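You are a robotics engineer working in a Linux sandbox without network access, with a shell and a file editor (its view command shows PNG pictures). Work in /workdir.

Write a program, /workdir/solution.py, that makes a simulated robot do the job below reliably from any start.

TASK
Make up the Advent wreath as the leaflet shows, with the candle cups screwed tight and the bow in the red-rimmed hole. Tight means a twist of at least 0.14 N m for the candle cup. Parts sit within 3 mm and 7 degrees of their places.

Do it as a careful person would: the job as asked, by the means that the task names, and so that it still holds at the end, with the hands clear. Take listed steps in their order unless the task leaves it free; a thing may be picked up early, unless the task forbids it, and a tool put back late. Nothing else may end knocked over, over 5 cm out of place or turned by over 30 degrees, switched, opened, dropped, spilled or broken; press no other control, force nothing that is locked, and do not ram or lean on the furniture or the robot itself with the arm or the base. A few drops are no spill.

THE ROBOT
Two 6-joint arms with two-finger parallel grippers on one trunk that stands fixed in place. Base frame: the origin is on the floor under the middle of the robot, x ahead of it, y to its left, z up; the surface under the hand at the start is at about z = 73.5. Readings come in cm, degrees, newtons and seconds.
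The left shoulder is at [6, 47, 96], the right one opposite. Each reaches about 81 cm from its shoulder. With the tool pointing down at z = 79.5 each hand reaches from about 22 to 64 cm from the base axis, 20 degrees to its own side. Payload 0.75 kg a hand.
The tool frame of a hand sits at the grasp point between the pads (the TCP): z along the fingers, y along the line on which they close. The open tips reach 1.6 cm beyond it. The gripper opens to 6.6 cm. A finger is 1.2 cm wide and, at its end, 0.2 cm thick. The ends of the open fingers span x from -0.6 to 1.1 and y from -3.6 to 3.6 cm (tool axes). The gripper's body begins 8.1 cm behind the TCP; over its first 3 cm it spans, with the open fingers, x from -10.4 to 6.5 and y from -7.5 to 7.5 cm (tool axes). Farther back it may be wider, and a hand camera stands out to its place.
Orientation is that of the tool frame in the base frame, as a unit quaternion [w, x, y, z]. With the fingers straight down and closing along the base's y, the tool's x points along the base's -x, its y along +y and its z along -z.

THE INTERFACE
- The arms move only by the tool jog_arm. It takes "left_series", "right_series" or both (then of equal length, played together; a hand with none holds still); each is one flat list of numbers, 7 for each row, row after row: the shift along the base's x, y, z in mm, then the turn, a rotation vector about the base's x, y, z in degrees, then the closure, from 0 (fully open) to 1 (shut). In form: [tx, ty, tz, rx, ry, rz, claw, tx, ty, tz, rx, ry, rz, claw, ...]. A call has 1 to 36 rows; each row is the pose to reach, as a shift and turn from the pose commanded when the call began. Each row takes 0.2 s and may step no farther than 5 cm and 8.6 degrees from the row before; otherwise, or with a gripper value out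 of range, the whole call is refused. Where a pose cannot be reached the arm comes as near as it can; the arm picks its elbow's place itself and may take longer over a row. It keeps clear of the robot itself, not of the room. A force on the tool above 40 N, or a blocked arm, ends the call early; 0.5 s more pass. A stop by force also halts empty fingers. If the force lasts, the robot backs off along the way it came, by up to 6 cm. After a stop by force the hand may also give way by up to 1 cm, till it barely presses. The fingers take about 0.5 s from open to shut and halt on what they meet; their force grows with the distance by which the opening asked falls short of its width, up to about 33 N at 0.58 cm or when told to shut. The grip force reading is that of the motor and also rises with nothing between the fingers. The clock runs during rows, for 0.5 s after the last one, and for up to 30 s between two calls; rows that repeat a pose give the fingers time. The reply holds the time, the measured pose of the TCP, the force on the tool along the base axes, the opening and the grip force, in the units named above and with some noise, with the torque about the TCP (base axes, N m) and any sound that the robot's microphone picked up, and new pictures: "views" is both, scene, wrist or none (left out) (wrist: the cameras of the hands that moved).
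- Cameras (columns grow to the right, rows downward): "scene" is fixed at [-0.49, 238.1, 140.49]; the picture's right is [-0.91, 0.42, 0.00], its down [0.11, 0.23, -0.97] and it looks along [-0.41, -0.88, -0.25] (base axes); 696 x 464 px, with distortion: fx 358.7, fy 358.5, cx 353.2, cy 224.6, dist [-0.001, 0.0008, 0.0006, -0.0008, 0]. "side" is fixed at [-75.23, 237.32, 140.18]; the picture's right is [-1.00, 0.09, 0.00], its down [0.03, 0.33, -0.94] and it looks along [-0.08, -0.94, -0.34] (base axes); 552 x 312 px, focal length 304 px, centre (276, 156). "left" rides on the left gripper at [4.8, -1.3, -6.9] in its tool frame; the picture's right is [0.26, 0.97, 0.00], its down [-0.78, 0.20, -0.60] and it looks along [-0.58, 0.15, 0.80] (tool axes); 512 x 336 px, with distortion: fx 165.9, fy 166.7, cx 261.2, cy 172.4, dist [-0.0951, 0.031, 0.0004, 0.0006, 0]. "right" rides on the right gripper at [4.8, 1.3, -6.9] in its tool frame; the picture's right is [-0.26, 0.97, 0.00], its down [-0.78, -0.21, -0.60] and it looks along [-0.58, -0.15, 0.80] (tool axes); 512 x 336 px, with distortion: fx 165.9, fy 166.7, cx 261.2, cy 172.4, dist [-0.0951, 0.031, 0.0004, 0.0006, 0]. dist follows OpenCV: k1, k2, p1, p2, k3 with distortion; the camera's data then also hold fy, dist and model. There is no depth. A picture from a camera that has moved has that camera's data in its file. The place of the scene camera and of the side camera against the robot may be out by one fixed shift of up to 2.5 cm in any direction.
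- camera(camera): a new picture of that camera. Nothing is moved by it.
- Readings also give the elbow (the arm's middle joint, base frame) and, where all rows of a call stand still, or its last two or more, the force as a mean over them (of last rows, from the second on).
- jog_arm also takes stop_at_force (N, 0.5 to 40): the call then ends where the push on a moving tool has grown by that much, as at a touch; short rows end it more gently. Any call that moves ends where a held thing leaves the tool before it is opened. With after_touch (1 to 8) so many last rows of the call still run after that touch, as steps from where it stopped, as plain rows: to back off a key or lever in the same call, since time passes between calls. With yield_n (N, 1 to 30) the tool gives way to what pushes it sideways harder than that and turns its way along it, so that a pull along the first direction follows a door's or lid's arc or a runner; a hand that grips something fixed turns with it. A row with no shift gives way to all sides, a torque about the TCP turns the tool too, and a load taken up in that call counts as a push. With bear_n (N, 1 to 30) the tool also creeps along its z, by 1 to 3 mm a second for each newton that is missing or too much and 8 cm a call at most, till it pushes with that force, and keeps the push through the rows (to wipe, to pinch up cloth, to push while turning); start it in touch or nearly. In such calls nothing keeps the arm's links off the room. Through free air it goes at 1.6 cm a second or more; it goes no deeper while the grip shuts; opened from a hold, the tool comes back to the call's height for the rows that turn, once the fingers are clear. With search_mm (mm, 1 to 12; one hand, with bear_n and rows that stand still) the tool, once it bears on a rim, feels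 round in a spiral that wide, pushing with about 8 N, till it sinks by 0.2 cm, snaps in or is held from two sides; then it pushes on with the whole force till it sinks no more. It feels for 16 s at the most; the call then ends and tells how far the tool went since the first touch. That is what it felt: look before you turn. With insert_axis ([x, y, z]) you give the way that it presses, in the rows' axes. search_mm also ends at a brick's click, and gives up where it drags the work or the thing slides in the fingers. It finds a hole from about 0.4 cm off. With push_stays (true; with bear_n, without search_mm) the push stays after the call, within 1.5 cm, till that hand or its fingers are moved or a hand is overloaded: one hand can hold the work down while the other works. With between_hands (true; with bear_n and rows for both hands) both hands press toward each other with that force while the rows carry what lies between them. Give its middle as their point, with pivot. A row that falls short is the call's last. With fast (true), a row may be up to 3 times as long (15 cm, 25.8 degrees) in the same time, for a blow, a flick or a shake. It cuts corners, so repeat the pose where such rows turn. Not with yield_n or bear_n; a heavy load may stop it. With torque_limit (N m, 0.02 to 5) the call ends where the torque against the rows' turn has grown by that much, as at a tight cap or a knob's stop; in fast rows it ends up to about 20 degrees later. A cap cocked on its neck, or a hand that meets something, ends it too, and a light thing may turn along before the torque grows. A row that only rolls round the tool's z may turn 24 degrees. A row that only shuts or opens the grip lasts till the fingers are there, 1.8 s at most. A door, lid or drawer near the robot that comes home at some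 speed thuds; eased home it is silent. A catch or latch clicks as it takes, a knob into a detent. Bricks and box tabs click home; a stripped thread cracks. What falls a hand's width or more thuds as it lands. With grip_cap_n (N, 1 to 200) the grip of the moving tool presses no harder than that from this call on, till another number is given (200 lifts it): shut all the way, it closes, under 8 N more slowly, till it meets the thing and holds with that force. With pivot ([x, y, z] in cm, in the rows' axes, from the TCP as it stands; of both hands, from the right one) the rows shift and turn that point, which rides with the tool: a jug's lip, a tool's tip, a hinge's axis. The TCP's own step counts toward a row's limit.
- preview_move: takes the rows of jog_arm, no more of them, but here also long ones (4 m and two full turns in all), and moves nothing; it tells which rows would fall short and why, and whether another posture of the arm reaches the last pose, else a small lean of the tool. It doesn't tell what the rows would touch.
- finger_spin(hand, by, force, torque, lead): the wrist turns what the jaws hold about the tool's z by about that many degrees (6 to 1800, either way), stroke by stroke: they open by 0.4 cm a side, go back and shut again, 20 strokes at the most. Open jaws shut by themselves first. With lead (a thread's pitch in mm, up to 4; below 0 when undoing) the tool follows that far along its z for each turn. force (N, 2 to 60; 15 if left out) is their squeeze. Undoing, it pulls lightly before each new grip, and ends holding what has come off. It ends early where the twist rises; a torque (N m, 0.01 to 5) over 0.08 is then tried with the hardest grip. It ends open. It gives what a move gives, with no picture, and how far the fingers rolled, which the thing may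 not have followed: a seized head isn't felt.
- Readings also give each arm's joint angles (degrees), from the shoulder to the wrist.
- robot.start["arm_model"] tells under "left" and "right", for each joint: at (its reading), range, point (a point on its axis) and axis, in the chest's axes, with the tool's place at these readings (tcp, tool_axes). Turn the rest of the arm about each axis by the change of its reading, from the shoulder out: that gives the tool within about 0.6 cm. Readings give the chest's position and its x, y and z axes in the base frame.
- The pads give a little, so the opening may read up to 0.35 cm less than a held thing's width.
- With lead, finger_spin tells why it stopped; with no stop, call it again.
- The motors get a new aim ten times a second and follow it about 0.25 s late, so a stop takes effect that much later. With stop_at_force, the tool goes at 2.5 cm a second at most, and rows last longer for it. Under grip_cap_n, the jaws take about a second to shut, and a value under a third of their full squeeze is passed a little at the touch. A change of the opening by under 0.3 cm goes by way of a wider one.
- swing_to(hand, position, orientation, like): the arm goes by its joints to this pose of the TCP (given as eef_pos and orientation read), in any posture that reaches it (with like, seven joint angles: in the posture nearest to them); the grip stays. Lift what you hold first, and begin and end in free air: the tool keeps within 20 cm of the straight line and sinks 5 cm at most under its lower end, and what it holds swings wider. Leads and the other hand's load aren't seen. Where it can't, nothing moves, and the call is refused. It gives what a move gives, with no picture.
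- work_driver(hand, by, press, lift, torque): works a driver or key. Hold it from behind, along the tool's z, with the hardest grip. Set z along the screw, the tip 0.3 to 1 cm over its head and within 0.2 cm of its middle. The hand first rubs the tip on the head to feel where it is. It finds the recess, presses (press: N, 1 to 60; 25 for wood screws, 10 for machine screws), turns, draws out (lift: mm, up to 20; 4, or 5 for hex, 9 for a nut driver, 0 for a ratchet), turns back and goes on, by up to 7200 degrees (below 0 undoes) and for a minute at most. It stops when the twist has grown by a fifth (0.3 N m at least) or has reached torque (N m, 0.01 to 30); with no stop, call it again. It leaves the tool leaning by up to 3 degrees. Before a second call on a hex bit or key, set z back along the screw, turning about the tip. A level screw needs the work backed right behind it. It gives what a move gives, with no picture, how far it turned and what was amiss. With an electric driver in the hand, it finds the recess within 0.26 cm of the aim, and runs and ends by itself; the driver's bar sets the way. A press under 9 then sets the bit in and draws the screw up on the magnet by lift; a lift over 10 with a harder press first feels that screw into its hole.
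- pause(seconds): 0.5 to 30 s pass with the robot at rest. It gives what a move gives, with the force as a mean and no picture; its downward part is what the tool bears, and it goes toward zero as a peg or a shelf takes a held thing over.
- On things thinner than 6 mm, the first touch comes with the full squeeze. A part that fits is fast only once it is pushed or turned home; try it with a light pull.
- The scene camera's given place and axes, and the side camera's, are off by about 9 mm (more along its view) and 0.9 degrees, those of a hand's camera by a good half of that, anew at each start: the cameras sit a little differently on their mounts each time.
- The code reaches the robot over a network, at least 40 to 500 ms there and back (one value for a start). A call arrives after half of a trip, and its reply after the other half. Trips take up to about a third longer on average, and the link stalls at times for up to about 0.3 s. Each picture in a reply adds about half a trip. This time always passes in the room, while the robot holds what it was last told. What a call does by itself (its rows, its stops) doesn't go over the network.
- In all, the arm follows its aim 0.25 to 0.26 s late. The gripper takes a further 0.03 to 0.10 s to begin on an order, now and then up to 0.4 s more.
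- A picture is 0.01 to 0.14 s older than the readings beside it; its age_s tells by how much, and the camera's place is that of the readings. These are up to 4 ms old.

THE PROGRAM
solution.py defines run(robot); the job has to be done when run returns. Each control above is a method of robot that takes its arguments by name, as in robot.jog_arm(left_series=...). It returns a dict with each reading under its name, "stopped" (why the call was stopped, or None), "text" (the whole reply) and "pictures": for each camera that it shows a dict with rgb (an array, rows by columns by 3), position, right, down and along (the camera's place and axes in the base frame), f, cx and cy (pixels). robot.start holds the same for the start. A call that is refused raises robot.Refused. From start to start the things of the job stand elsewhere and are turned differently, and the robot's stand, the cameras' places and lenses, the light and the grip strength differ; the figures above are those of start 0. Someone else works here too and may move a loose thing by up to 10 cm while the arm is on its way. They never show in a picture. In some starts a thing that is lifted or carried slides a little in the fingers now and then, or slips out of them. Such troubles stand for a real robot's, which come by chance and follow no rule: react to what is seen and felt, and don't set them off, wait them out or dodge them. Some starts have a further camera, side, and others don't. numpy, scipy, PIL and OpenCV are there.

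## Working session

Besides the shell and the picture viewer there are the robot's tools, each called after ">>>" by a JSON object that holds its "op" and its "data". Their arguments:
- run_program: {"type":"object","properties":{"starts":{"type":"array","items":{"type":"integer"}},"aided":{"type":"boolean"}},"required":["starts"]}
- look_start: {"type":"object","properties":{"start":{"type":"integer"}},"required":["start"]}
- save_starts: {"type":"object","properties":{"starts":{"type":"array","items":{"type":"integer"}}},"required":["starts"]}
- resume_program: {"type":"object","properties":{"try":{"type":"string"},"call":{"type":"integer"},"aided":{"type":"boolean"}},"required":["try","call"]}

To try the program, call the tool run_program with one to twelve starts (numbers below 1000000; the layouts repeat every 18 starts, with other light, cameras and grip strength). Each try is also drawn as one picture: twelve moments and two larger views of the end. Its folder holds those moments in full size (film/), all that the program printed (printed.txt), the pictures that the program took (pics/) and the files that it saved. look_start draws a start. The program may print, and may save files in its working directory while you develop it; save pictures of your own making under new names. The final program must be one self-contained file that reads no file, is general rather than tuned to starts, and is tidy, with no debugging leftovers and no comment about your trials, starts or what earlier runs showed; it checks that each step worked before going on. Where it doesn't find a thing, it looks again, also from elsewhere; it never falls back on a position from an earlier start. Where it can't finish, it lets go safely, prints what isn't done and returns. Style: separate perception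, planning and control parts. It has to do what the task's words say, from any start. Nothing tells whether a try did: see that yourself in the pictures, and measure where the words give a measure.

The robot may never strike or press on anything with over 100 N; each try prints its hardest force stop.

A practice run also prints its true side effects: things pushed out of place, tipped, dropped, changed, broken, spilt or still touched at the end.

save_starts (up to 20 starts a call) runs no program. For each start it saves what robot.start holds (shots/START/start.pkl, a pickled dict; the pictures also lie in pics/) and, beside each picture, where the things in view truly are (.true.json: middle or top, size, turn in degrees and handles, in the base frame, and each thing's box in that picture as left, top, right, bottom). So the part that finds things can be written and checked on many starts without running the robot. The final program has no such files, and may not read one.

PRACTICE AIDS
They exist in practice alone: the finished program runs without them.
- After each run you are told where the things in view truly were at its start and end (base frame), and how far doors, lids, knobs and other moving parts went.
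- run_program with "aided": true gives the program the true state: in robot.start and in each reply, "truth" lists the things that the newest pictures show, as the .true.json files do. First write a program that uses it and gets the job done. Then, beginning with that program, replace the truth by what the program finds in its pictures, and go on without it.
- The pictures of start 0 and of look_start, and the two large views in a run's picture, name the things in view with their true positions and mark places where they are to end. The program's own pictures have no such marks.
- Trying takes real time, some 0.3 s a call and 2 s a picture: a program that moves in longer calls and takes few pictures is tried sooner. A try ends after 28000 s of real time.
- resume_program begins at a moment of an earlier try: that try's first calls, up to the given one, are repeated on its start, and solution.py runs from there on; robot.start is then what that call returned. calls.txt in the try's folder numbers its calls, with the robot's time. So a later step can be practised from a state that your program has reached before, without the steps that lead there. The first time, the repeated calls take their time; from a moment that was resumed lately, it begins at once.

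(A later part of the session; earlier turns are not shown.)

```bash
cd /workdir; for s in 1 4; do echo "=== $s"; grep -v "travel" runs/022_start$s/dev.log | grep -v " back " | cut -c1-210; done
```

```text
=== 1
[42] survey 40 Counter({'cone': 1, 'purple': 1}) #0
[42] STEP 12 cup 
[46]   inspect cup [43.84 47.19 75.65] [-0.71 -0.43 -0.47] 94 0.65 #1
[46]   move left 6.40 [0.22 0.   1.12] [-0.87  0.   -0.5 ] [41.62  2.15 76.51] 
[47]   pregrasp [-0.06 -0.33 -0.01] 0.40 #2
[49]   at [ 0.03 -0.04  0.06] [-5.1 -0.1  6.1] 
[50]   gap 2.52 17.40 
[52]   in hand [0.14 0.15 0.63] 22.31 0.72 #3
[56]       lower 0.25 0.18 [41.6   2.97 77.96] [-4.8  4.2  3.9] 2.52 
[57]       lower 0.50 0.47 [41.59  2.96 77.67] [-6.2  4.8  4.7] 2.52 
[58]       lower 0.75 0.49 [41.61  2.92 77.66] [-6.   5.4  6.1] 2.52 
[59]       lower 1.00 0.52 [41.64  2.86 77.63] [-6.8  5.5  7.1] 2.52 
[61] STEP 12 cup 
[63]   inspect cup [41.31  2.52 75.59] [-0.33  0.52 -0.92] 102 0.84 #4
[63]   move left 10.20 [0.11 0.   0.89] [ 0.71  0.   -0.71] [38.62 26.65 76.51] 
[65]   pregrasp [-0.13 -0.09  0.13] 0.73 #5
[67]   at [-0.01 -0.03  0.  ] [-4.1  5.   4.8] 
[68]   gap 2.61 18.00 
[70]   in hand [ 0.18 -0.08 -0.03] 11.11 0.75 #6
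[74]       lower 0.25 0.24 [38.98 27.25 77.82] [-5.9  1.9  2.9] 2.61 
[75]       lower 0.50 0.50 [38.94 27.27 77.55] [-6.4  1.2  3.4] 2.61 
[76]       lower 0.75 0.75 [38.98 27.25 77.31] [-6.3  2.2  3.7] 2.61 
[77]       lower 1.00 0.96 [38.96 27.24 77.1 ] [-5.8  2.   3. ] 2.61 
[78]       lower 1.25 1.13 [38.96 27.22 76.93] [-4.8  1.3  3.5] 2.61 
[79]       lower 1.50 1.16 [39.   27.19 76.89] [-7.4  3.6  8.3] 2.61 
[81] STEP 12 cup 
[83]   inspect cup [38.87 26.67 76.58] [0.22 0.09 0.07] 0 0.84 #7
[83]   move left 0.00 [0.   0.   0.85] [-0.  0. -1.] None 
[84]   pregrasp [-0.05  0.03 -0.01] 0.78 #8
[86]   at [-0.02 -0.05 -0.05] [ 1.2 -1.4  3. ] 
[87]   gap 2.62 17.60 
[93]     site [-0.04  0.07 -0.  ] [ 0.09 -0.02 -0.03] [1.02 0.95] [41.57  5.6  77.21] -0.04 #9
[93]     held foot [-0.02  0.07 -0.1 ] tilt 6.70 q 0.78 offset [-0.03  0.08 -0.06] #10
[96]     site [-0.05  0.04 -0.01] [ 0.08 -0.03 -0.04] [1.04 0.95] [41.58  5.61 77.21] 0.02 #11
[96]     held foot [-0.07 -0.02  0.03] tilt 2.60 q 0.71 offset [-0.03  0.05 -0.06] #12
[97]     dry [-0.19 -0.62  0.97] 
[98]     dry [-0.    0.28 -0.12] 
[100]     peck [ 1.4  -1.09  4.16] 0.03 [ 1.4  -1.19  1.12] 
[102]     site [-0.05  0.03 -0.01] [ 0.1  -0.02 -0.02] [1.05 0.95] [41.59  5.61 77.21] -0.03 #13
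[102]     held foot [-0.07 -0.09 -0.01] tilt 3.50 q 0.66 offset [-0.03  0.03 -0.05] #14
[105]     site [-0.04  0.04 -0.01] [ 0.09 -0.02 -0.03] [1.05 0.94] [41.57  5.6  77.21] 0.07 #15
[105]     held foot [-0.    0.05 -0.01] tilt 1.40 q 0.70 offset [-0.03  0.05 -0.06] #16
[106]     dry [-0.26  0.34 -0.45] 
[108]     peck [ 1.08 -0.66  4.11] 0.08 [ 1.26 -1.01  1.03] 
[110]     site [-0.03  0.05 -0.01] [ 0.07 -0.03 -0.04] [1.04 0.93] [41.57  5.6  77.21] 0.07 #17
[110]     held foot [-0.11  0.02 -0.02] tilt 2.10 q 0.65 offset [-0.01  0.05 -0.06] #18
[111]     dry [-0.02  0.35 -0.11] 
[113]     peck [ 1.56 -0.59  3.78] 0.44 [ 2.41 -0.84  0.33] 
[115]     site [-0.04  0.04 -0.01] [ 0.07 -0.02 -0.03] [1.03 0.93] [41.6   5.61 77.21] 0.05 #19
[115]     held foot [-0.24  0.04  0.01] tilt 5.80 q 0.68 offset [-0.03  0.04 -0.05] #20
[118]     site [-0.03  0.03 -0.01] [ 0.08 -0.01 -0.01] [1.03 0.95] [41.59  5.59 77.21] 0.07 #21
[118]     held foot [-0.12 -0.03 -0.01] tilt 2.10 q 0.64 offset [-0.01  0.04 -0.04] #22
[119]     dry [-0.5   0.79 -0.56] 
[120]     dry [-1.19 -1.03  0.75] 
[121]     dry [-0.93 -0.56  0.68] 
[123]     peck [ 2.04 -0.43  4.26] 0.09 [ 2.31 -0.69  1.18] 
[125]     site [-0.03  0.03 -0.01] [ 0.09 -0.01 -0.02] [1.04 0.94] [41.58  5.59 77.21] 0.03 #23
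[125]     held foot [-0.03  0.11 -0.05] tilt 5.30 q 0.69 offset [-0.01  0.04 -0.05] #24
[128]     site [-0.01  0.01 -0.  ] [0.07 0.01 0.  ] [1.01 0.94] [41.59  5.58 77.21] 0.02 #25
[128]     held foot [ 0.04 -0.17  0.02] tilt 3.60 q 0.66 offset [ 0.    0.01 -0.03] #26
[131]     site [-0.02  0.02 -0.01] [ 0.08 -0.   -0.01] [1.03 0.92] [41.59  5.58 77.21] 0.01 #27
[131]     held foot [-0.03  0.07 -0.03] tilt 2.10 q 0.71 offset [-0.01  0.02 -0.04] #28
[132]     dry [ 0.92 -1.81  0.66] 
[133]     dry [ 0.41  1.2  -0.49] 
[134]     dry [ 0.37 -0.28  0.47] 
[136]     peck [0.83 0.29 4.76] -0.06 [ 1.53 -0.91  1.83] 
[138]     site [-0.02  0.02 -0.01] [ 0.08  0.   -0.  ] [1.02 0.91] [41.59  5.58 77.21] 0.01 #29
[138]     held foot [-0.01  0.06 -0.04] tilt 1.80 q 0.69 offset [ 0.    0.02 -0.04] #30
[139]     dry [ 1.1   0.67 -0.16] 
[140]     dry [1.46 0.45 0.51] 
[141]     dry [-0.56  0.29  0.23] 
[143]     peck [-1.13 -1.19  3.94] 3.13 [-1.24 -0.96 -2.18] 
[145]     site [-0.01  0.01 -0.01] [ 0.06 -0.01 -0.01] [1.02 0.91] [41.6   5.58 77.21] 0.06 #31
[145]     held foot [-0.16 -0.02  0.04] tilt 0.90 q 0.71 offset [ 0.    0.01 -0.03] #32
[146]     dry [ 0.04 -1.49  1.28] 
[147]     dry [-0.43 -1.38  0.61] 
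[148]     dry [1.04 0.75 0.66] 
[150]     peck [-0.21 -1.16  5.35] 0.24 [ 0.27 -1.67  2.11] 
[152]     site [-0.03  0.02 -0.01] [ 0.06 -0.   -0.01] [0.99 0.92] [41.61  5.56 77.21] 0.07 #33
[152]     held foot [-0.02  0.04 -0.01] tilt 1.40 q 0.67 offset [-0.01  0.02 -0.04] #34
[153]     dry [ 0.86 -0.06  1.09] 
[154]     dry [-1.65  0.35  0.06] 
[155]     dry [ 0.38 -0.36  0.35] 
[157]     peck [ 1.1  -1.33  5.64] 0.10 [ 1.49 -2.    2.54] 
[159]     site [-0.02  0.03 -0.01] [ 0.06  0.   -0.  ] [1.02 0.91] [41.62  5.56 77.21] 0.01 #35
[159]     held foot [-0.04 -0.06 -0.01] tilt 2.10 q 0.67 offset [-0.    0.03 -0.03] #36
[160]     dry [0.36 0.04 0.77] 
[162]     peck [ 1.18 -0.72  5.96] 0.03 [ 1.34 -0.95  2.94] 
[164]     site [-0.02  0.01 -0.01] [ 0.09 -0.01 -0.01] [1.02 0.91] [41.6   5.57 77.21] 0.01 #37
[164]     held foot [ 0.1  -0.03 -0.12] tilt 2.10 q 0.73 offset [-0.    0.01 -0.05] #38
[165]     dry [1.28 1.32 0.02] 
[166]     dry [-0.4  -0.72  0.47] 
[168]     peck [ 0.54 -1.34  5.35] 0.02 [ 0.7  -1.42  2.33] 
[170]     site [-0.02  0.02 -0.01] [ 0.07 -0.01 -0.02] [1.01 0.91] [41.62  5.58 77.21] 0.00 #39
[170]     held foot [ 0.06  0.14 -0.05] tilt 1.20 q 0.69 offset [ 0.    0.02 -0.04] #40
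[171]     dry [0.58 0.01 0.05] 
[173]     peck [ 2.66 -0.05  5.22] 0.15 [ 2.93 -0.6   2.07] 
[175]     site [-0.03  0.02 -0.01] [ 0.09 -0.   -0.01] [1.02 0.92] [41.61  5.56 77.21] 0.06 #41
[175]     held foot [-0.12 -0.09 -0.02] tilt 2.10 q 0.71 offset [-0.01  0.03 -0.05] #42
[176]     dry [ 0.3  -0.53  0.2 ] 
[178]     peck [0.1  0.02 5.69] 0.13 [ 0.44 -0.36  2.56] 
[178]   TROUBLE the cup won't go in 
[182] STEP 12 cup 
[186]   inspect cup [50.88 52.24 75.1 ] [-0.11 -0.08 -0.02] 57 0.83 #43
[186]   move left 1.60 [0.03 0.   0.85] [ 0.17  0.   -0.98] None 
[187]   pregrasp [-0.06  0.06 -0.1 ] 0.88 #44
[189]   at [ 0.01 -0.02  0.06] [0.3 0.6 2.7] 
[190]   gap 2.55 17.90 
[196]     site [-0.05  0.03  0.01] [ 0.03 -0.06 -0.07] [1.   0.92] [41.58  5.57 77.21] 0.01 #45
[196]     held foot [-0.09  0.04 -0.46] tilt 1.70 q 0.75 offset [-0.05  0.04 -0.06] #46
[197]     dry [ 0.08 -0.21  0.38] 
[199]     peck [-0.12 -0.14  0.2 ] 3.24 [-0.3   0.6  -6.04] 
[199]     span (np.int64(0), np.int64(45)) lean 10.00 2.15 [ 0.08 -0.01  0.32] [ 58.29  49.75  60.22   9.47  65.66 114.91] 
[200]      start [ 0.08 -0.01  0.32] [-0.2 -0.1  4.6] [0.17, 0.0, 0.05] 2.55 ([32.7, -3.4, 79.5], -101.0, 4) ([41.1, 5.0, 76.3], -90.0, 0) 
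[205]      turned 36 36 False [ 0.05 -0.03  0.06] [-8.1 12.8  3.6] [-0.09, -0.07, 0.13] 2.54 ([32.6, -3.5, 79.3], -136.0, 0) ([41.1, 5.0, 76.3], -90.0, 0) 
[210]      turned 36 73 False [ 0.   -0.12  0.03] [-7.4 10.8  3.7] [0.0, -0.12, 0.08] 2.54 ([32.6, -3.5, 79.3], -167.0, 0) ([41.1, 5.0, 76.3], -90.0, 0) 
[215]      turned 37 110 False [ 0.01 -0.02 -0.1 ] [-7.   9.  -0.3] [-0.01, -0.16, 0.18] 2.60 ([32.6, -3.5, 79.3], 158.0, 0) ([41.1, 5.0, 76.3], -90.0, 0) 
[220]      turned 37 147 False [0.   0.02 0.02] [-8.1 11.   4.2] [-0.03, -0.12, 0.11] 2.63 ([32.6, -3.5, 79.3], 121.0, 0) ([41.1, 5.0, 76.3], -90.0, 0) 
[225]      turned 37 184 False [-0.05 -0.07 -0.04] [-7.   7.5  0.6] [0.01, -0.1, 0.15] 2.61 ([32.6, -3.5, 79.3], 84.0, 0) ([41.1, 5.0, 76.3], -90.0, 0) 
[230]      turned 36 221 False [0.05 0.07 0.01] [-8.5 12.4  4. ] [-0.03, -0.05, 0.15] 2.55 ([32.6, -3.5, 79.3], 47.0, 0) ([41.1, 5.0, 76.3], -90.0, 0) 
[235]      turned 37 258 False [-0.03 -0.06 -0.02] [-8.2 11.2  3.8] [0.02, -0.01, 0.14] 2.54 ([32.6, -3.5, 79.3], 14.0, 0) ([41.1, 5.0, 76.3], -90.0, 0) 
[240]      turned 36 295 False [-0.04 -0.06 -0.  ] [-7.8 10.2  3.8] [-0.05, -0.1, 0.13] 2.58 ([32.6, -3.5, 79.3], -21.0, 0) ([41.1, 5.0, 76.3], -90.0, 0) 
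[245]      turned 37 332 False [-0.04 -0.03  0.  ] [-8.4  8.8  0.8] [-0.06, -0.13, 0.15] 2.61 ([32.6, -3.5, 79.3], -57.0, 0) ([41.1, 5.0, 76.3], -90.0, 0) 
[250]      turned 37 370 False [-0.05 -0.01 -0.04] [-8.   9.4  2.5] [-0.1, -0.12, 0.09] 2.60 ([32.6, -3.5, 79.3], -95.0, 0) ([41.1, 5.0, 76.3], -90.0, 0) 
[255]      turned 36 406 False [ 0.01  0.05 -0.05] [-9.3 11.7  4.3] [0.02, -0.04, 0.14] 2.57 ([32.6, -3.5, 79.3], -132.0, 0) ([41.1, 5.0, 76.3], -90.0, 0) 
[260]      turned 37 443 False [-0.01  0.03 -0.08] [-8.2 11.2  2.8] [0.06, -0.07, 0.12] 2.56 ([32.6, -3.5, 79.2], -168.0, 0) ([41.1, 5.0, 76.3], -90.0, 0) 
[265]      turned 36 480 False [-0.07 -0.06 -0.13] [-7.1 10.3 -0.1] [-0.03, -0.15, 0.17] 2.60 ([32.6, -3.5, 79.2], 157.0, 0) ([41.1, 5.0, 76.3], -90.0, 0) 
[270]      turned 36 517 False [-0.05 -0.08  0.08] [-7.6 10.1  4.2] [0.01, -0.11, 0.15] 2.61 ([32.6, -3.5, 79.2], 120.0, 0) ([41.1, 5.0, 76.3], -90.0, 0) 
[275]      turned 36 554 False [-0.04  0.06 -0.13] [-8.1  8.9  1.6] [-0.01, -0.07, 0.15] 2.61 ([32.6, -3.4, 79.2], 82.0, 0) ([41.1, 5.0, 76.3], -90.0, 0) 
[280]      turned 36 591 False [-0.07  0.01 -0.06] [-9.1 11.   4. ] [0.05, -0.09, 0.14] 2.52 ([32.5, -3.4, 79.2], 46.0, 0) ([41.1, 5.0, 76.3], -90.0, 0) 
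[285]      turned 37 628 False [-0.07  0.   -0.07] [-9.2 11.8  1.6] [-0.02, -0.09, 0.15] 2.56 ([32.6, -3.4, 79.2], 10.0, 0) ([41.1, 5.0, 76.3], -90.0, 0) 
[291]      turned 36 665 False [-0.01  0.09 -0.13] [-9.9 13.4  3.6] [-0.07, -0.14, 0.12] 2.59 ([32.6, -3.4, 79.2], -25.0, 0) ([41.1, 5.0, 76.3], -90.0, 0) 
[296]      turned 36 701 False [-0.04  0.03 -0.08] [-9.8 11.9  3.6] [-0.04, -0.15, 0.16] 2.61 ([32.6, -3.4, 79.2], -61.0, 0) ([41.1, 5.0, 76.3], -90.0, 0) 
[301]      turned 37 739 False [ 0.01  0.07 -0.07] [-9.9 12.7  3.2] [-0.11, -0.1, 0.19] 2.57 ([32.6, -3.5, 79.2], -100.0, 0) ([41.1, 5.0, 76.3], -90.0, 0) 
[306]      turned 37 776 False [-0.07 -0.1   0.01] [-9.4 11.9  3.7] [-0.08, -0.15, 0.16] 2.56 ([32.6, -3.5, 79.1], -137.0, 0) ([41.1, 5.0, 76.3], -90.0, 0) 
[311]      turned 37 813 False [ 0.01 -0.02 -0.03] [-9.6 12.4  4.3] [-0.05, -0.19, 0.14] 2.59 ([32.6, -3.5, 79.1], -172.0, 0) ([41.1, 5.0, 76.3], -90.0, 0) 
[316]      more 34.8 [ 0.02  0.02 -0.07] [-8.2 11.3  1.8] [-0.07, -0.14, 0.14] 2.60 ([32.6, -3.5, 79.1], -175.0, 0) ([41.1, 5.0, 76.3], -90.0, 0) 
[318]      more 32.5 [ 0.02  0.02 -0.07] [-7.5  8.6  0.5] [0.0, -0.11, 0.16] 2.60 ([32.6, -3.5, 79.1], -177.0, 0) ([41.1, 5.0, 76.3], -90.0, 0) 
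[320]      more 29.8 [-0.    0.02 -0.1 ] [-8.5 10.2  2.1] [-0.07, -0.16, 0.12] 2.60 ([32.6, -3.5, 79.1], -179.0, 0) ([41.1, 5.0, 76.3], -90.0, 0) 
[322]      more 27.1 [ 0.01  0.03 -0.1 ] [-8.4 10.7  3.2] [-0.04, -0.15, 0.14] 2.60 ([32.6, -3.5, 79.1], 178.0, 0) ([41.1, 5.0, 76.3], -90.0, 0) 
[324]      more 24.6 [-0.    0.04 -0.1 ] [-8.5 10.3  2.2] [-0.09, -0.11, 0.14] 2.60 ([32.6, -3.5, 79.1], 176.0, 0) ([41.1, 5.0, 76.3], -90.0, 0) 
[326]      more 22.0 [ 0.    0.03 -0.11] [-7.5 10.5  2.4] [-0.02, -0.16, 0.12] 2.60 ([32.6, -3.5, 79.1], 173.0, 0) ([41.1, 5.0, 76.3], -90.0, 0) 
[329]   confirm [-0.1   0.15  0.05] 11.00 0.80 #47
[329] END calls 329 pics 119 wall 1733 cpu 63 
=== 4
[42] survey 40 Counter() #0
[42] STEP 8 cup 
[45]   inspect cup [43.36 43.02 77.05] [-0.05 -0.05  0.02] 0 0.82 #1
[45]   move left 4.40 [0.   0.   0.85] [-0.  0. -1.] [41.48  4.43 77.04] 
[46]   pregrasp [0.11 0.12 0.05] 0.69 #2
[48]   at [0.04 0.01 0.11] [ 0.9 -0.3  3.1] 
[49]   gap 2.60 17.70 
[51]   in hand [ 0.09 -0.07 -0.25] 3.31 0.65 #3
[55]       lower 0.25 0.23 [41.58  4.45 78.49] [-0.7  1.1  1.5] 2.60 
[56]       lower 0.50 0.53 [41.49  4.51 78.19] [ 1.5 -0.7  1.2] 2.60 
[57]       lower 0.75 0.82 [41.49  4.55 77.9 ] [-1.6  3.9  4.1] 2.62 
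[58]       lower 1.00 0.82 [41.5   4.54 77.9 ] [-6.6  8.1  5.9] 2.62 
[59]       lower 1.25 0.83 [41.51  4.53 77.89] [-7.2 10.  10.1] 2.62 
[61] STEP 8 cup 
[63]   inspect cup [41.07 30.93 77.13] [0.06 0.07 0.07] 0 0.79 #4
[63]   move left 5.90 [-0.04  0.    0.86] [-0.26  0.   -0.97] [ 28.48 -10.57  77.04] 
[64]   pregrasp [-0.01 -0.03  0.01] 0.81 #5
[66]   at [-0.05 -0.03  0.04] [1.5 0.7 3. ] 
[67]   gap 2.58 17.70 
[69]   in hand [ 0.23 -0.03 -0.3 ] 13.10 0.80 #6
[73]       lower 0.25 0.16 [ 28.5  -10.43  78.66] [-6.5 11.2  0.7] 2.58 
[74]       lower 0.50 0.45 [ 28.57 -10.37  78.36] [-5.  11.5  2.3] 2.58 
[75]       lower 0.75 0.59 [ 28.58 -10.37  78.22] [-4.6  9.6  2.6] 2.58 
[76]       lower 1.00 0.81 [ 28.62 -10.38  78.  ] [-4.   7.7  2.8] 2.58 
[77]       lower 1.25 1.03 [ 28.62 -10.42  77.78] [-4.9  9.4  3.9] 2.58 
[78]       lower 1.50 1.04 [ 28.63 -10.44  77.77] [-4.   9.5  5.5] 2.58 
[80] STEP 8 cup 
[82]   inspect cup [ 28.68 -10.54  76.97] [-0.02  0.15 -0.07] 0 0.83 #7
[82]   move left 8.20 [-0.07  0.    0.87] [-0.44  0.   -0.9 ] None 
[84]   pregrasp [-0.01  0.05 -0.03] 0.79 #8
[86]   at [-0.05 -0.04  0.03] [-3.5  9.6  3.8] 
[87]   gap 2.61 18.00 
[93]     site [-0.02 -0.03 -0.  ] [-0.33  0.36  0.08] [1.01 0.88] [41.95  3.94 77.74] -0.52 #9
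[93]     held foot [0.06 0.2  0.19] tilt 6.10 q 0.71 offset [-0.11  0.03  0.19] #10
[93]   TROUBLE the cup can't be put in as it is held 
[95] STEP 8 cup 
[95]   TROUBLE no part within reach 
[95] STEP 8 cup 
[95]   TROUBLE no part within reach 
[95] END calls 95 pics 51 wall 586 cpu 44 
```

```bash
cd /workdir; for s in 5 6; do echo "=== $s"; grep -v "travel" runs/022_start$s/dev.log | grep -v " site \| held " | cut -c1-210; done
```

```text
=== 5
[42] survey 40 Counter({'cone': 1, 'gold': 1, 'purple': 1}) #0
[42] STEP 0 bow 
[44]   inspect bow [ 48.   -22.38  76.85] [-0.02  0.05  0.06] 47 0.62 #1
[44]   move right 1.00 [0.09 0.   0.37] [-0.62  0.   -0.79] None 
[46]   pregrasp [0.1  0.07 0.02] 0.51 #2
[48]   at [0.2  0.03 0.08] [-9.5 -5.5  2.9] 
[49]   gap 5.32 21.80 
[63] PECK bow aim [0. 0. 0.] dry 3 [-0.41  0.56 -0.63] a [ 0.94 -0.7  -0.3 ] b [ 1.16 -0.78 -0.45] Fz [2.6 5.5 7.8] 
[69] PECK bow aim [-1.18  0.19  0.  ] dry 2 [-0.04 -0.8  -0.22] a [-0.21  0.03 -0.52] b [ 0.51 -0.1  -1.1 ] Fz [2.9 5.4 9.1] 
[75] PECK bow aim [0. 0. 0.] dry 2 [-0.49 -0.13 -0.4 ] a [ 1.21 -0.01 -0.33] b [ 1.3  -0.37 -0.64] Fz [2.9 4.2 7. ] 
[80] PECK bow aim [ 1.91 -0.59  0.  ] dry 1 [ 0.17 -0.61  0.08] a [ 1.26 -0.18 -3.97] b [ 1.4 -0.6 -5.5] Fz [3.3 3.4 2. ] 
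[86] PECK bow aim [0. 0. 0.] dry 2 [ 0.44  0.23 -0.59] a [-0.1  -0.18 -1.56] b [ 0.17 -0.32 -3.23] Fz [3.5 4.  3.5] 
[92] PECK bow aim [1.14 0.37 0.  ] dry 2 [-0.21 -0.02  0.01] a [ 0.9   0.28 -2.48] b [ 0.69  0.15 -5.4 ] Fz [3.4 3.6 4.6] 
[97] PECK bow aim [0. 0. 0.] dry 1 [ 0.4  -0.38 -0.28] a [ 0.11  0.92 -2.91] b [ 0.39  0.41 -2.89] Fz [3.5 4.8 5.5] 
[109] PECK bow aim [-0.47 -1.94  0.  ] dry 2 [0.08 0.05 0.34] a [-0.51 -0.83 -2.78] b [-0.7  -1.18 -3.31] Fz [2.9 5.5 6.7] 
[116] PECK bow aim [0. 0. 0.] dry 3 [-1.28 -2.32  0.31] a [ 0.25 -0.39 -1.61] b [ 0.28 -0.6  -1.78] Fz [3.2 3.6 6.3] 
[123] PECK bow aim [-0.61 -1.04  0.  ] dry 3 [0.6  0.35 1.09] a [-0.27 -1.36 -0.85] b [ 0.29 -1.49 -1.03] Fz [4.  8.5 9.3] 
[129] PECK bow aim [0. 0. 0.] dry 2 [-0.28 -0.13  0.38] a [-0.94  0.26 -2.21] b [-0.3  -0.47 -5.79] Fz [3.6 5.3 4.2] 
[135] PECK bow aim [ 1.63 -1.16  0.  ] dry 2 [-0.18 -0.64  0.36] a [ 1.68 -2.14  0.15] b [ 1.96 -2.5   0.14] Fz [2.6 5.3 8.1] 
[142] PECK bow aim [0. 0. 0.] dry 3 [1.04 0.18 1.3 ] a [-1.   -0.54 -2.45] b [-0.92 -0.33 -4.2 ] Fz [3.8 2.8 3.7] 
[149] PECK bow aim [-0.76 -0.93  0.  ] dry 3 [ 1.58 -0.92  1.67] a [-0.66  0.33 -4.01] b [-0.32  0.21 -6.27] Fz [3.1 4.7 5.4] 
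[156] PECK bow aim [0. 0. 0.] dry 3 [-1.02  1.85 -1.15] a [-0.49 -3.06 -0.54] b [-0.29 -3.17 -0.63] Fz [4.2 5.6 9.2] 
[163] PECK bow aim [0. 0. 0.] dry 3 [-0.05 -0.21  0.29] a [-1.2  -0.37 -3.4 ] b [-0.95 -0.44 -5.16] Fz [3.  3.3 4. ] 
[164]     in [-0.61 -0.9  -6.02] [-4.3 -5.8  6.7]  
[165]     in [-0.4  -0.88 -6.36] [-5.7 -7.9  9.4]  
[166]     in [-0.25 -1.11 -7.01] [ -7.5 -10.6  14. ]  
[167]     in [ 0.5  -1.04 -7.78] [ -8.  -12.3  16.7]  
[168]     in [ 1.7  -1.23 -8.37] [ -8.6 -12.2  17.2]  
[169]     in [ 3.7  -1.34 -9.72] [ -9.3 -13.   18.1]  
[170]     in [  4.91  -1.27 -11.22] [ -8.8 -12.4  19.1]  
[171]     in [  6.1   -1.37 -12.47] [ -7.3 -10.9  18.8]  
[172]     in [  6.34  -1.48 -13.66] [ -8.2 -12.6  21.6]  
[173]     true ([29.2, -0.1, 78.7], -12.0, 10) ([41.0, -0.2, 76.3], -89.0, 0) 
[174]     in [  6.69  -1.65 -15.  ] [-11.9 -17.9  27. ]  
[176]     pulled [  4.28  -0.69 -13.  ] [  5.    6.5 -11.2] ([29.3, -0.3, 78.8], -12.0, 9) ([41.1, -0.3, 76.4], -89.0, 0) 
[180]   confirm [-0.    0.19  0.11] 4.30 0.59 #41
[180]     true ([29.1, -0.4, 77.8], -8.0, 0) 
[180] END calls 180 pics 83 wall 893 cpu 49 
=== 6
[42] survey 40 Counter({'cone': 1, 'gold': 1, 'red': 1}) #0
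[42] STEP 9 cone 
[44]   inspect cone [ 38.98 -35.62  76.03] [ 0.03 -0.02  0.21] 96 0.71 #1
[44]   move right 3.80 [0.19 0.   0.92] [-0.87  0.   -0.5 ] None 
[46]   pregrasp [ 0.02  0.04 -0.01] 0.63 #2
[48]   at [-0.03 -0.06 -0.05] [ 1.9 -0.3  2.5] 
[49]   gap 2.85 33.00 
[58] PECK cone aim [0. 0. 0.] dry 1 [-0.63  0.19  0.03] a [-0.82  0.7  -3.1 ] b [-0.84  0.06 -5.79] Fz [3.4 3.9 3.8] 
[63] PECK cone aim [1.14 0.38 0.  ] dry 1 [-0.54  0.21 -0.21] a [ 1.17 -0.11 -0.48] b [ 0.82 -0.66 -0.87] Fz [3.1 4.9 7.4] 
[69] PECK cone aim [0. 0. 0.] dry 2 [-0.36  0.87  0.29] a [-0.33  0.25 -2.09] b [-0.41 -0.5  -3.49] Fz [4.  4.  6.8] 
[74] PECK cone aim [1.74 0.99 0.  ] dry 1 [ 0.55 -0.24  0.48] a [ 1.86  0.63 -0.65] b [ 1.57 -0.05 -0.62] Fz [4.5 5.6 7.8] 
[83] PECK cone aim [0. 0. 0.] dry 2 [-0.1  -0.47  0.37] a [-0.11  0.14 -1.67] b [-0.06 -0.41 -1.96] Fz [4.4 4.7 8.1] 
[88] PECK cone aim [-0.65  1.01  0.  ] dry 1 [-0.15  0.02  0.27] a [ 0.    0.63 -1.54] b [-0.03  0.27 -1.71] Fz [3.1 3.7 7.8] 
[95] PECK cone aim [0. 0. 0.] dry 3 [-0.23 -0.3  -0.15] a [ 0.63  0.45 -1.28] b [ 0.48  0.02 -1.46] Fz [3.8 6.1 8.7] 
[101] PECK cone aim [1.94 0.48 0.  ] dry 2 [-0.39 -0.37  0.02] a [ 1.59  0.47 -1.59] b [ 1.71  0.05 -1.57] Fz [4.1 7.8 9.3] 
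[106] PECK cone aim [0. 0. 0.] dry 1 [-0.58 -0.35 -0.13] a [-0.09 -0.3  -1.82] b [-0.13 -0.77 -1.99] Fz [3.1 4.5 6.7] 
[111] PECK cone aim [ 0.59 -1.05  0.  ] dry 1 [ 0.    0.61 -0.27] a [ 0.63 -1.59 -0.77] b [ 0.54 -1.98 -0.92] Fz [4.6 6.6 9. ] 
[117] PECK cone aim [0. 0. 0.] dry 2 [ 0.07 -0.21  0.23] a [ 0.12  0.46 -1.83] b [ 0.14  0.02 -2.09] Fz [3.4 4.1 7.3] 
[122] PECK cone aim [-1.87 -0.72  0.  ] dry 1 [ 0.78 -0.16  0.4 ] a [-2.14 -1.28 -0.92] b [-1.22 -1.26 -1.48] Fz [3.7 6.  9. ] 
[127] PECK cone aim [0. 0. 0.] dry 1 [-0.33 -0.49 -0.1 ] a [-0.39 -0.78 -1.72] b [ 0.07 -0.78 -1.88] Fz [3.7 5.8 7.8] 
[133] PECK cone aim [-0.46 -1.11  0.  ] dry 2 [-0.48 -0.19  0.5 ] a [-0.59 -0.24 -2.12] b [-0.09 -0.47 -2.33] Fz [3.6 5.7 7.9] 
[138] PECK cone aim [0. 0. 0.] dry 1 [-0.07  0.2   0.12] a [ 0.95  0.68 -0.99] b [ 1.42  0.08 -1.1 ] Fz [4.  7.9 9.5] 
[143] PECK cone aim [0. 0. 0.] dry 1 [ 0.25 -0.04 -0.05] a [ 0.22  0.43 -1.63] b [ 0.33 -0.14 -1.99] Fz [3.4 4.4 6.4] 
[148] PECK cone aim [0. 0. 0.] dry 1 [ 0.62  0.7  -0.36] a [ 0.64 -0.68 -1.56] b [ 0.43 -1.07 -1.86] Fz [4.5 7.1 8.5] 
[153] PECK cone aim [0. 0. 0.] dry 1 [-0.25  0.14  0.37] a [ 0.58 -0.33 -1.69] b [ 0.42 -0.74 -1.82] Fz [4.  7.  8.7] 
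[158] PECK cone aim [0. 0. 0.] dry 1 [ 0.85 -0.25  0.27] a [-0.01  0.16 -1.64] b [ 0.02 -0.13 -1.78] Fz [3.  5.2 7. ] 
[164] PECK cone aim [0. 0. 0.] dry 2 [-0.06  0.06  0.57] a [ 0.13  0.09 -1.72] b [ 0.16 -0.31 -1.92] Fz [3.  5.3 9.1] 
[171] PECK cone aim [0. 0. 0.] dry 3 [-1.55  0.47  0.42] a [ 1.1  -0.14 -1.12] b [ 1.08 -0.6  -1.29] Fz [4.1 6.5 8.1] 
[176] PECK cone aim [0. 0. 0.] dry 1 [ 0.4  -0.55 -0.4 ] a [ 0.   -0.17 -1.9 ] b [-0.06 -0.45 -1.89] Fz [4.2 6.1 7.3] 
[181] PECK cone aim [0. 0. 0.] dry 1 [0.56 0.31 0.62] a [-0.23  0.08 -2.49] b [-0.13  0.23 -5.69] Fz [3.6 4.7 4.5] 
[182]     in [ 0.01  0.02 -7.66] [-8.2 -4.2  4.9]  
[183]     in [ -0.24  -0.04 -10.86] [-6.6 -3.5  5.5]  
[184]     in [ -0.25  -0.02 -14.03] [-6.8 -3.4  4.8]  
[185]     in [ -0.26   0.07 -16.04] [-6.2 -3.1  4.7]  
[186]     in [ -0.26   0.19 -19.74] [-8.4 -3.5  5. ]  
[187]     in [ -0.14   0.09 -22.31] [-9.2 -4.8  6.3]  
[188]     in [  0.3   -0.13 -22.27] [-11.3  -6.6   9.2]  
[189]     in [  0.29  -0.26 -22.3 ] [-11.3  -9.4  11.4]  
[190]     true ([45.6, -11.1, 78.4], 0.0, 0) ([41.1, 0.0, 76.3], -90.0, 0) 
[191]     in [  0.49  -0.73 -22.33] [-11.4 -10.1  15.3]  
[193]     pulled [  0.66  -0.08 -14.89] [ 9.5  2.7 -7.3] ([45.6, -11.1, 79.1], 0.0, 1) None 
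[197]   confirm [ 0.12 -0.    0.07] 3.20 0.28 #51
[197]     true ([45.6, -11.1, 78.4], 0.0, 0) 
[197] END calls 197 pics 93 wall 985 cpu 52 
```

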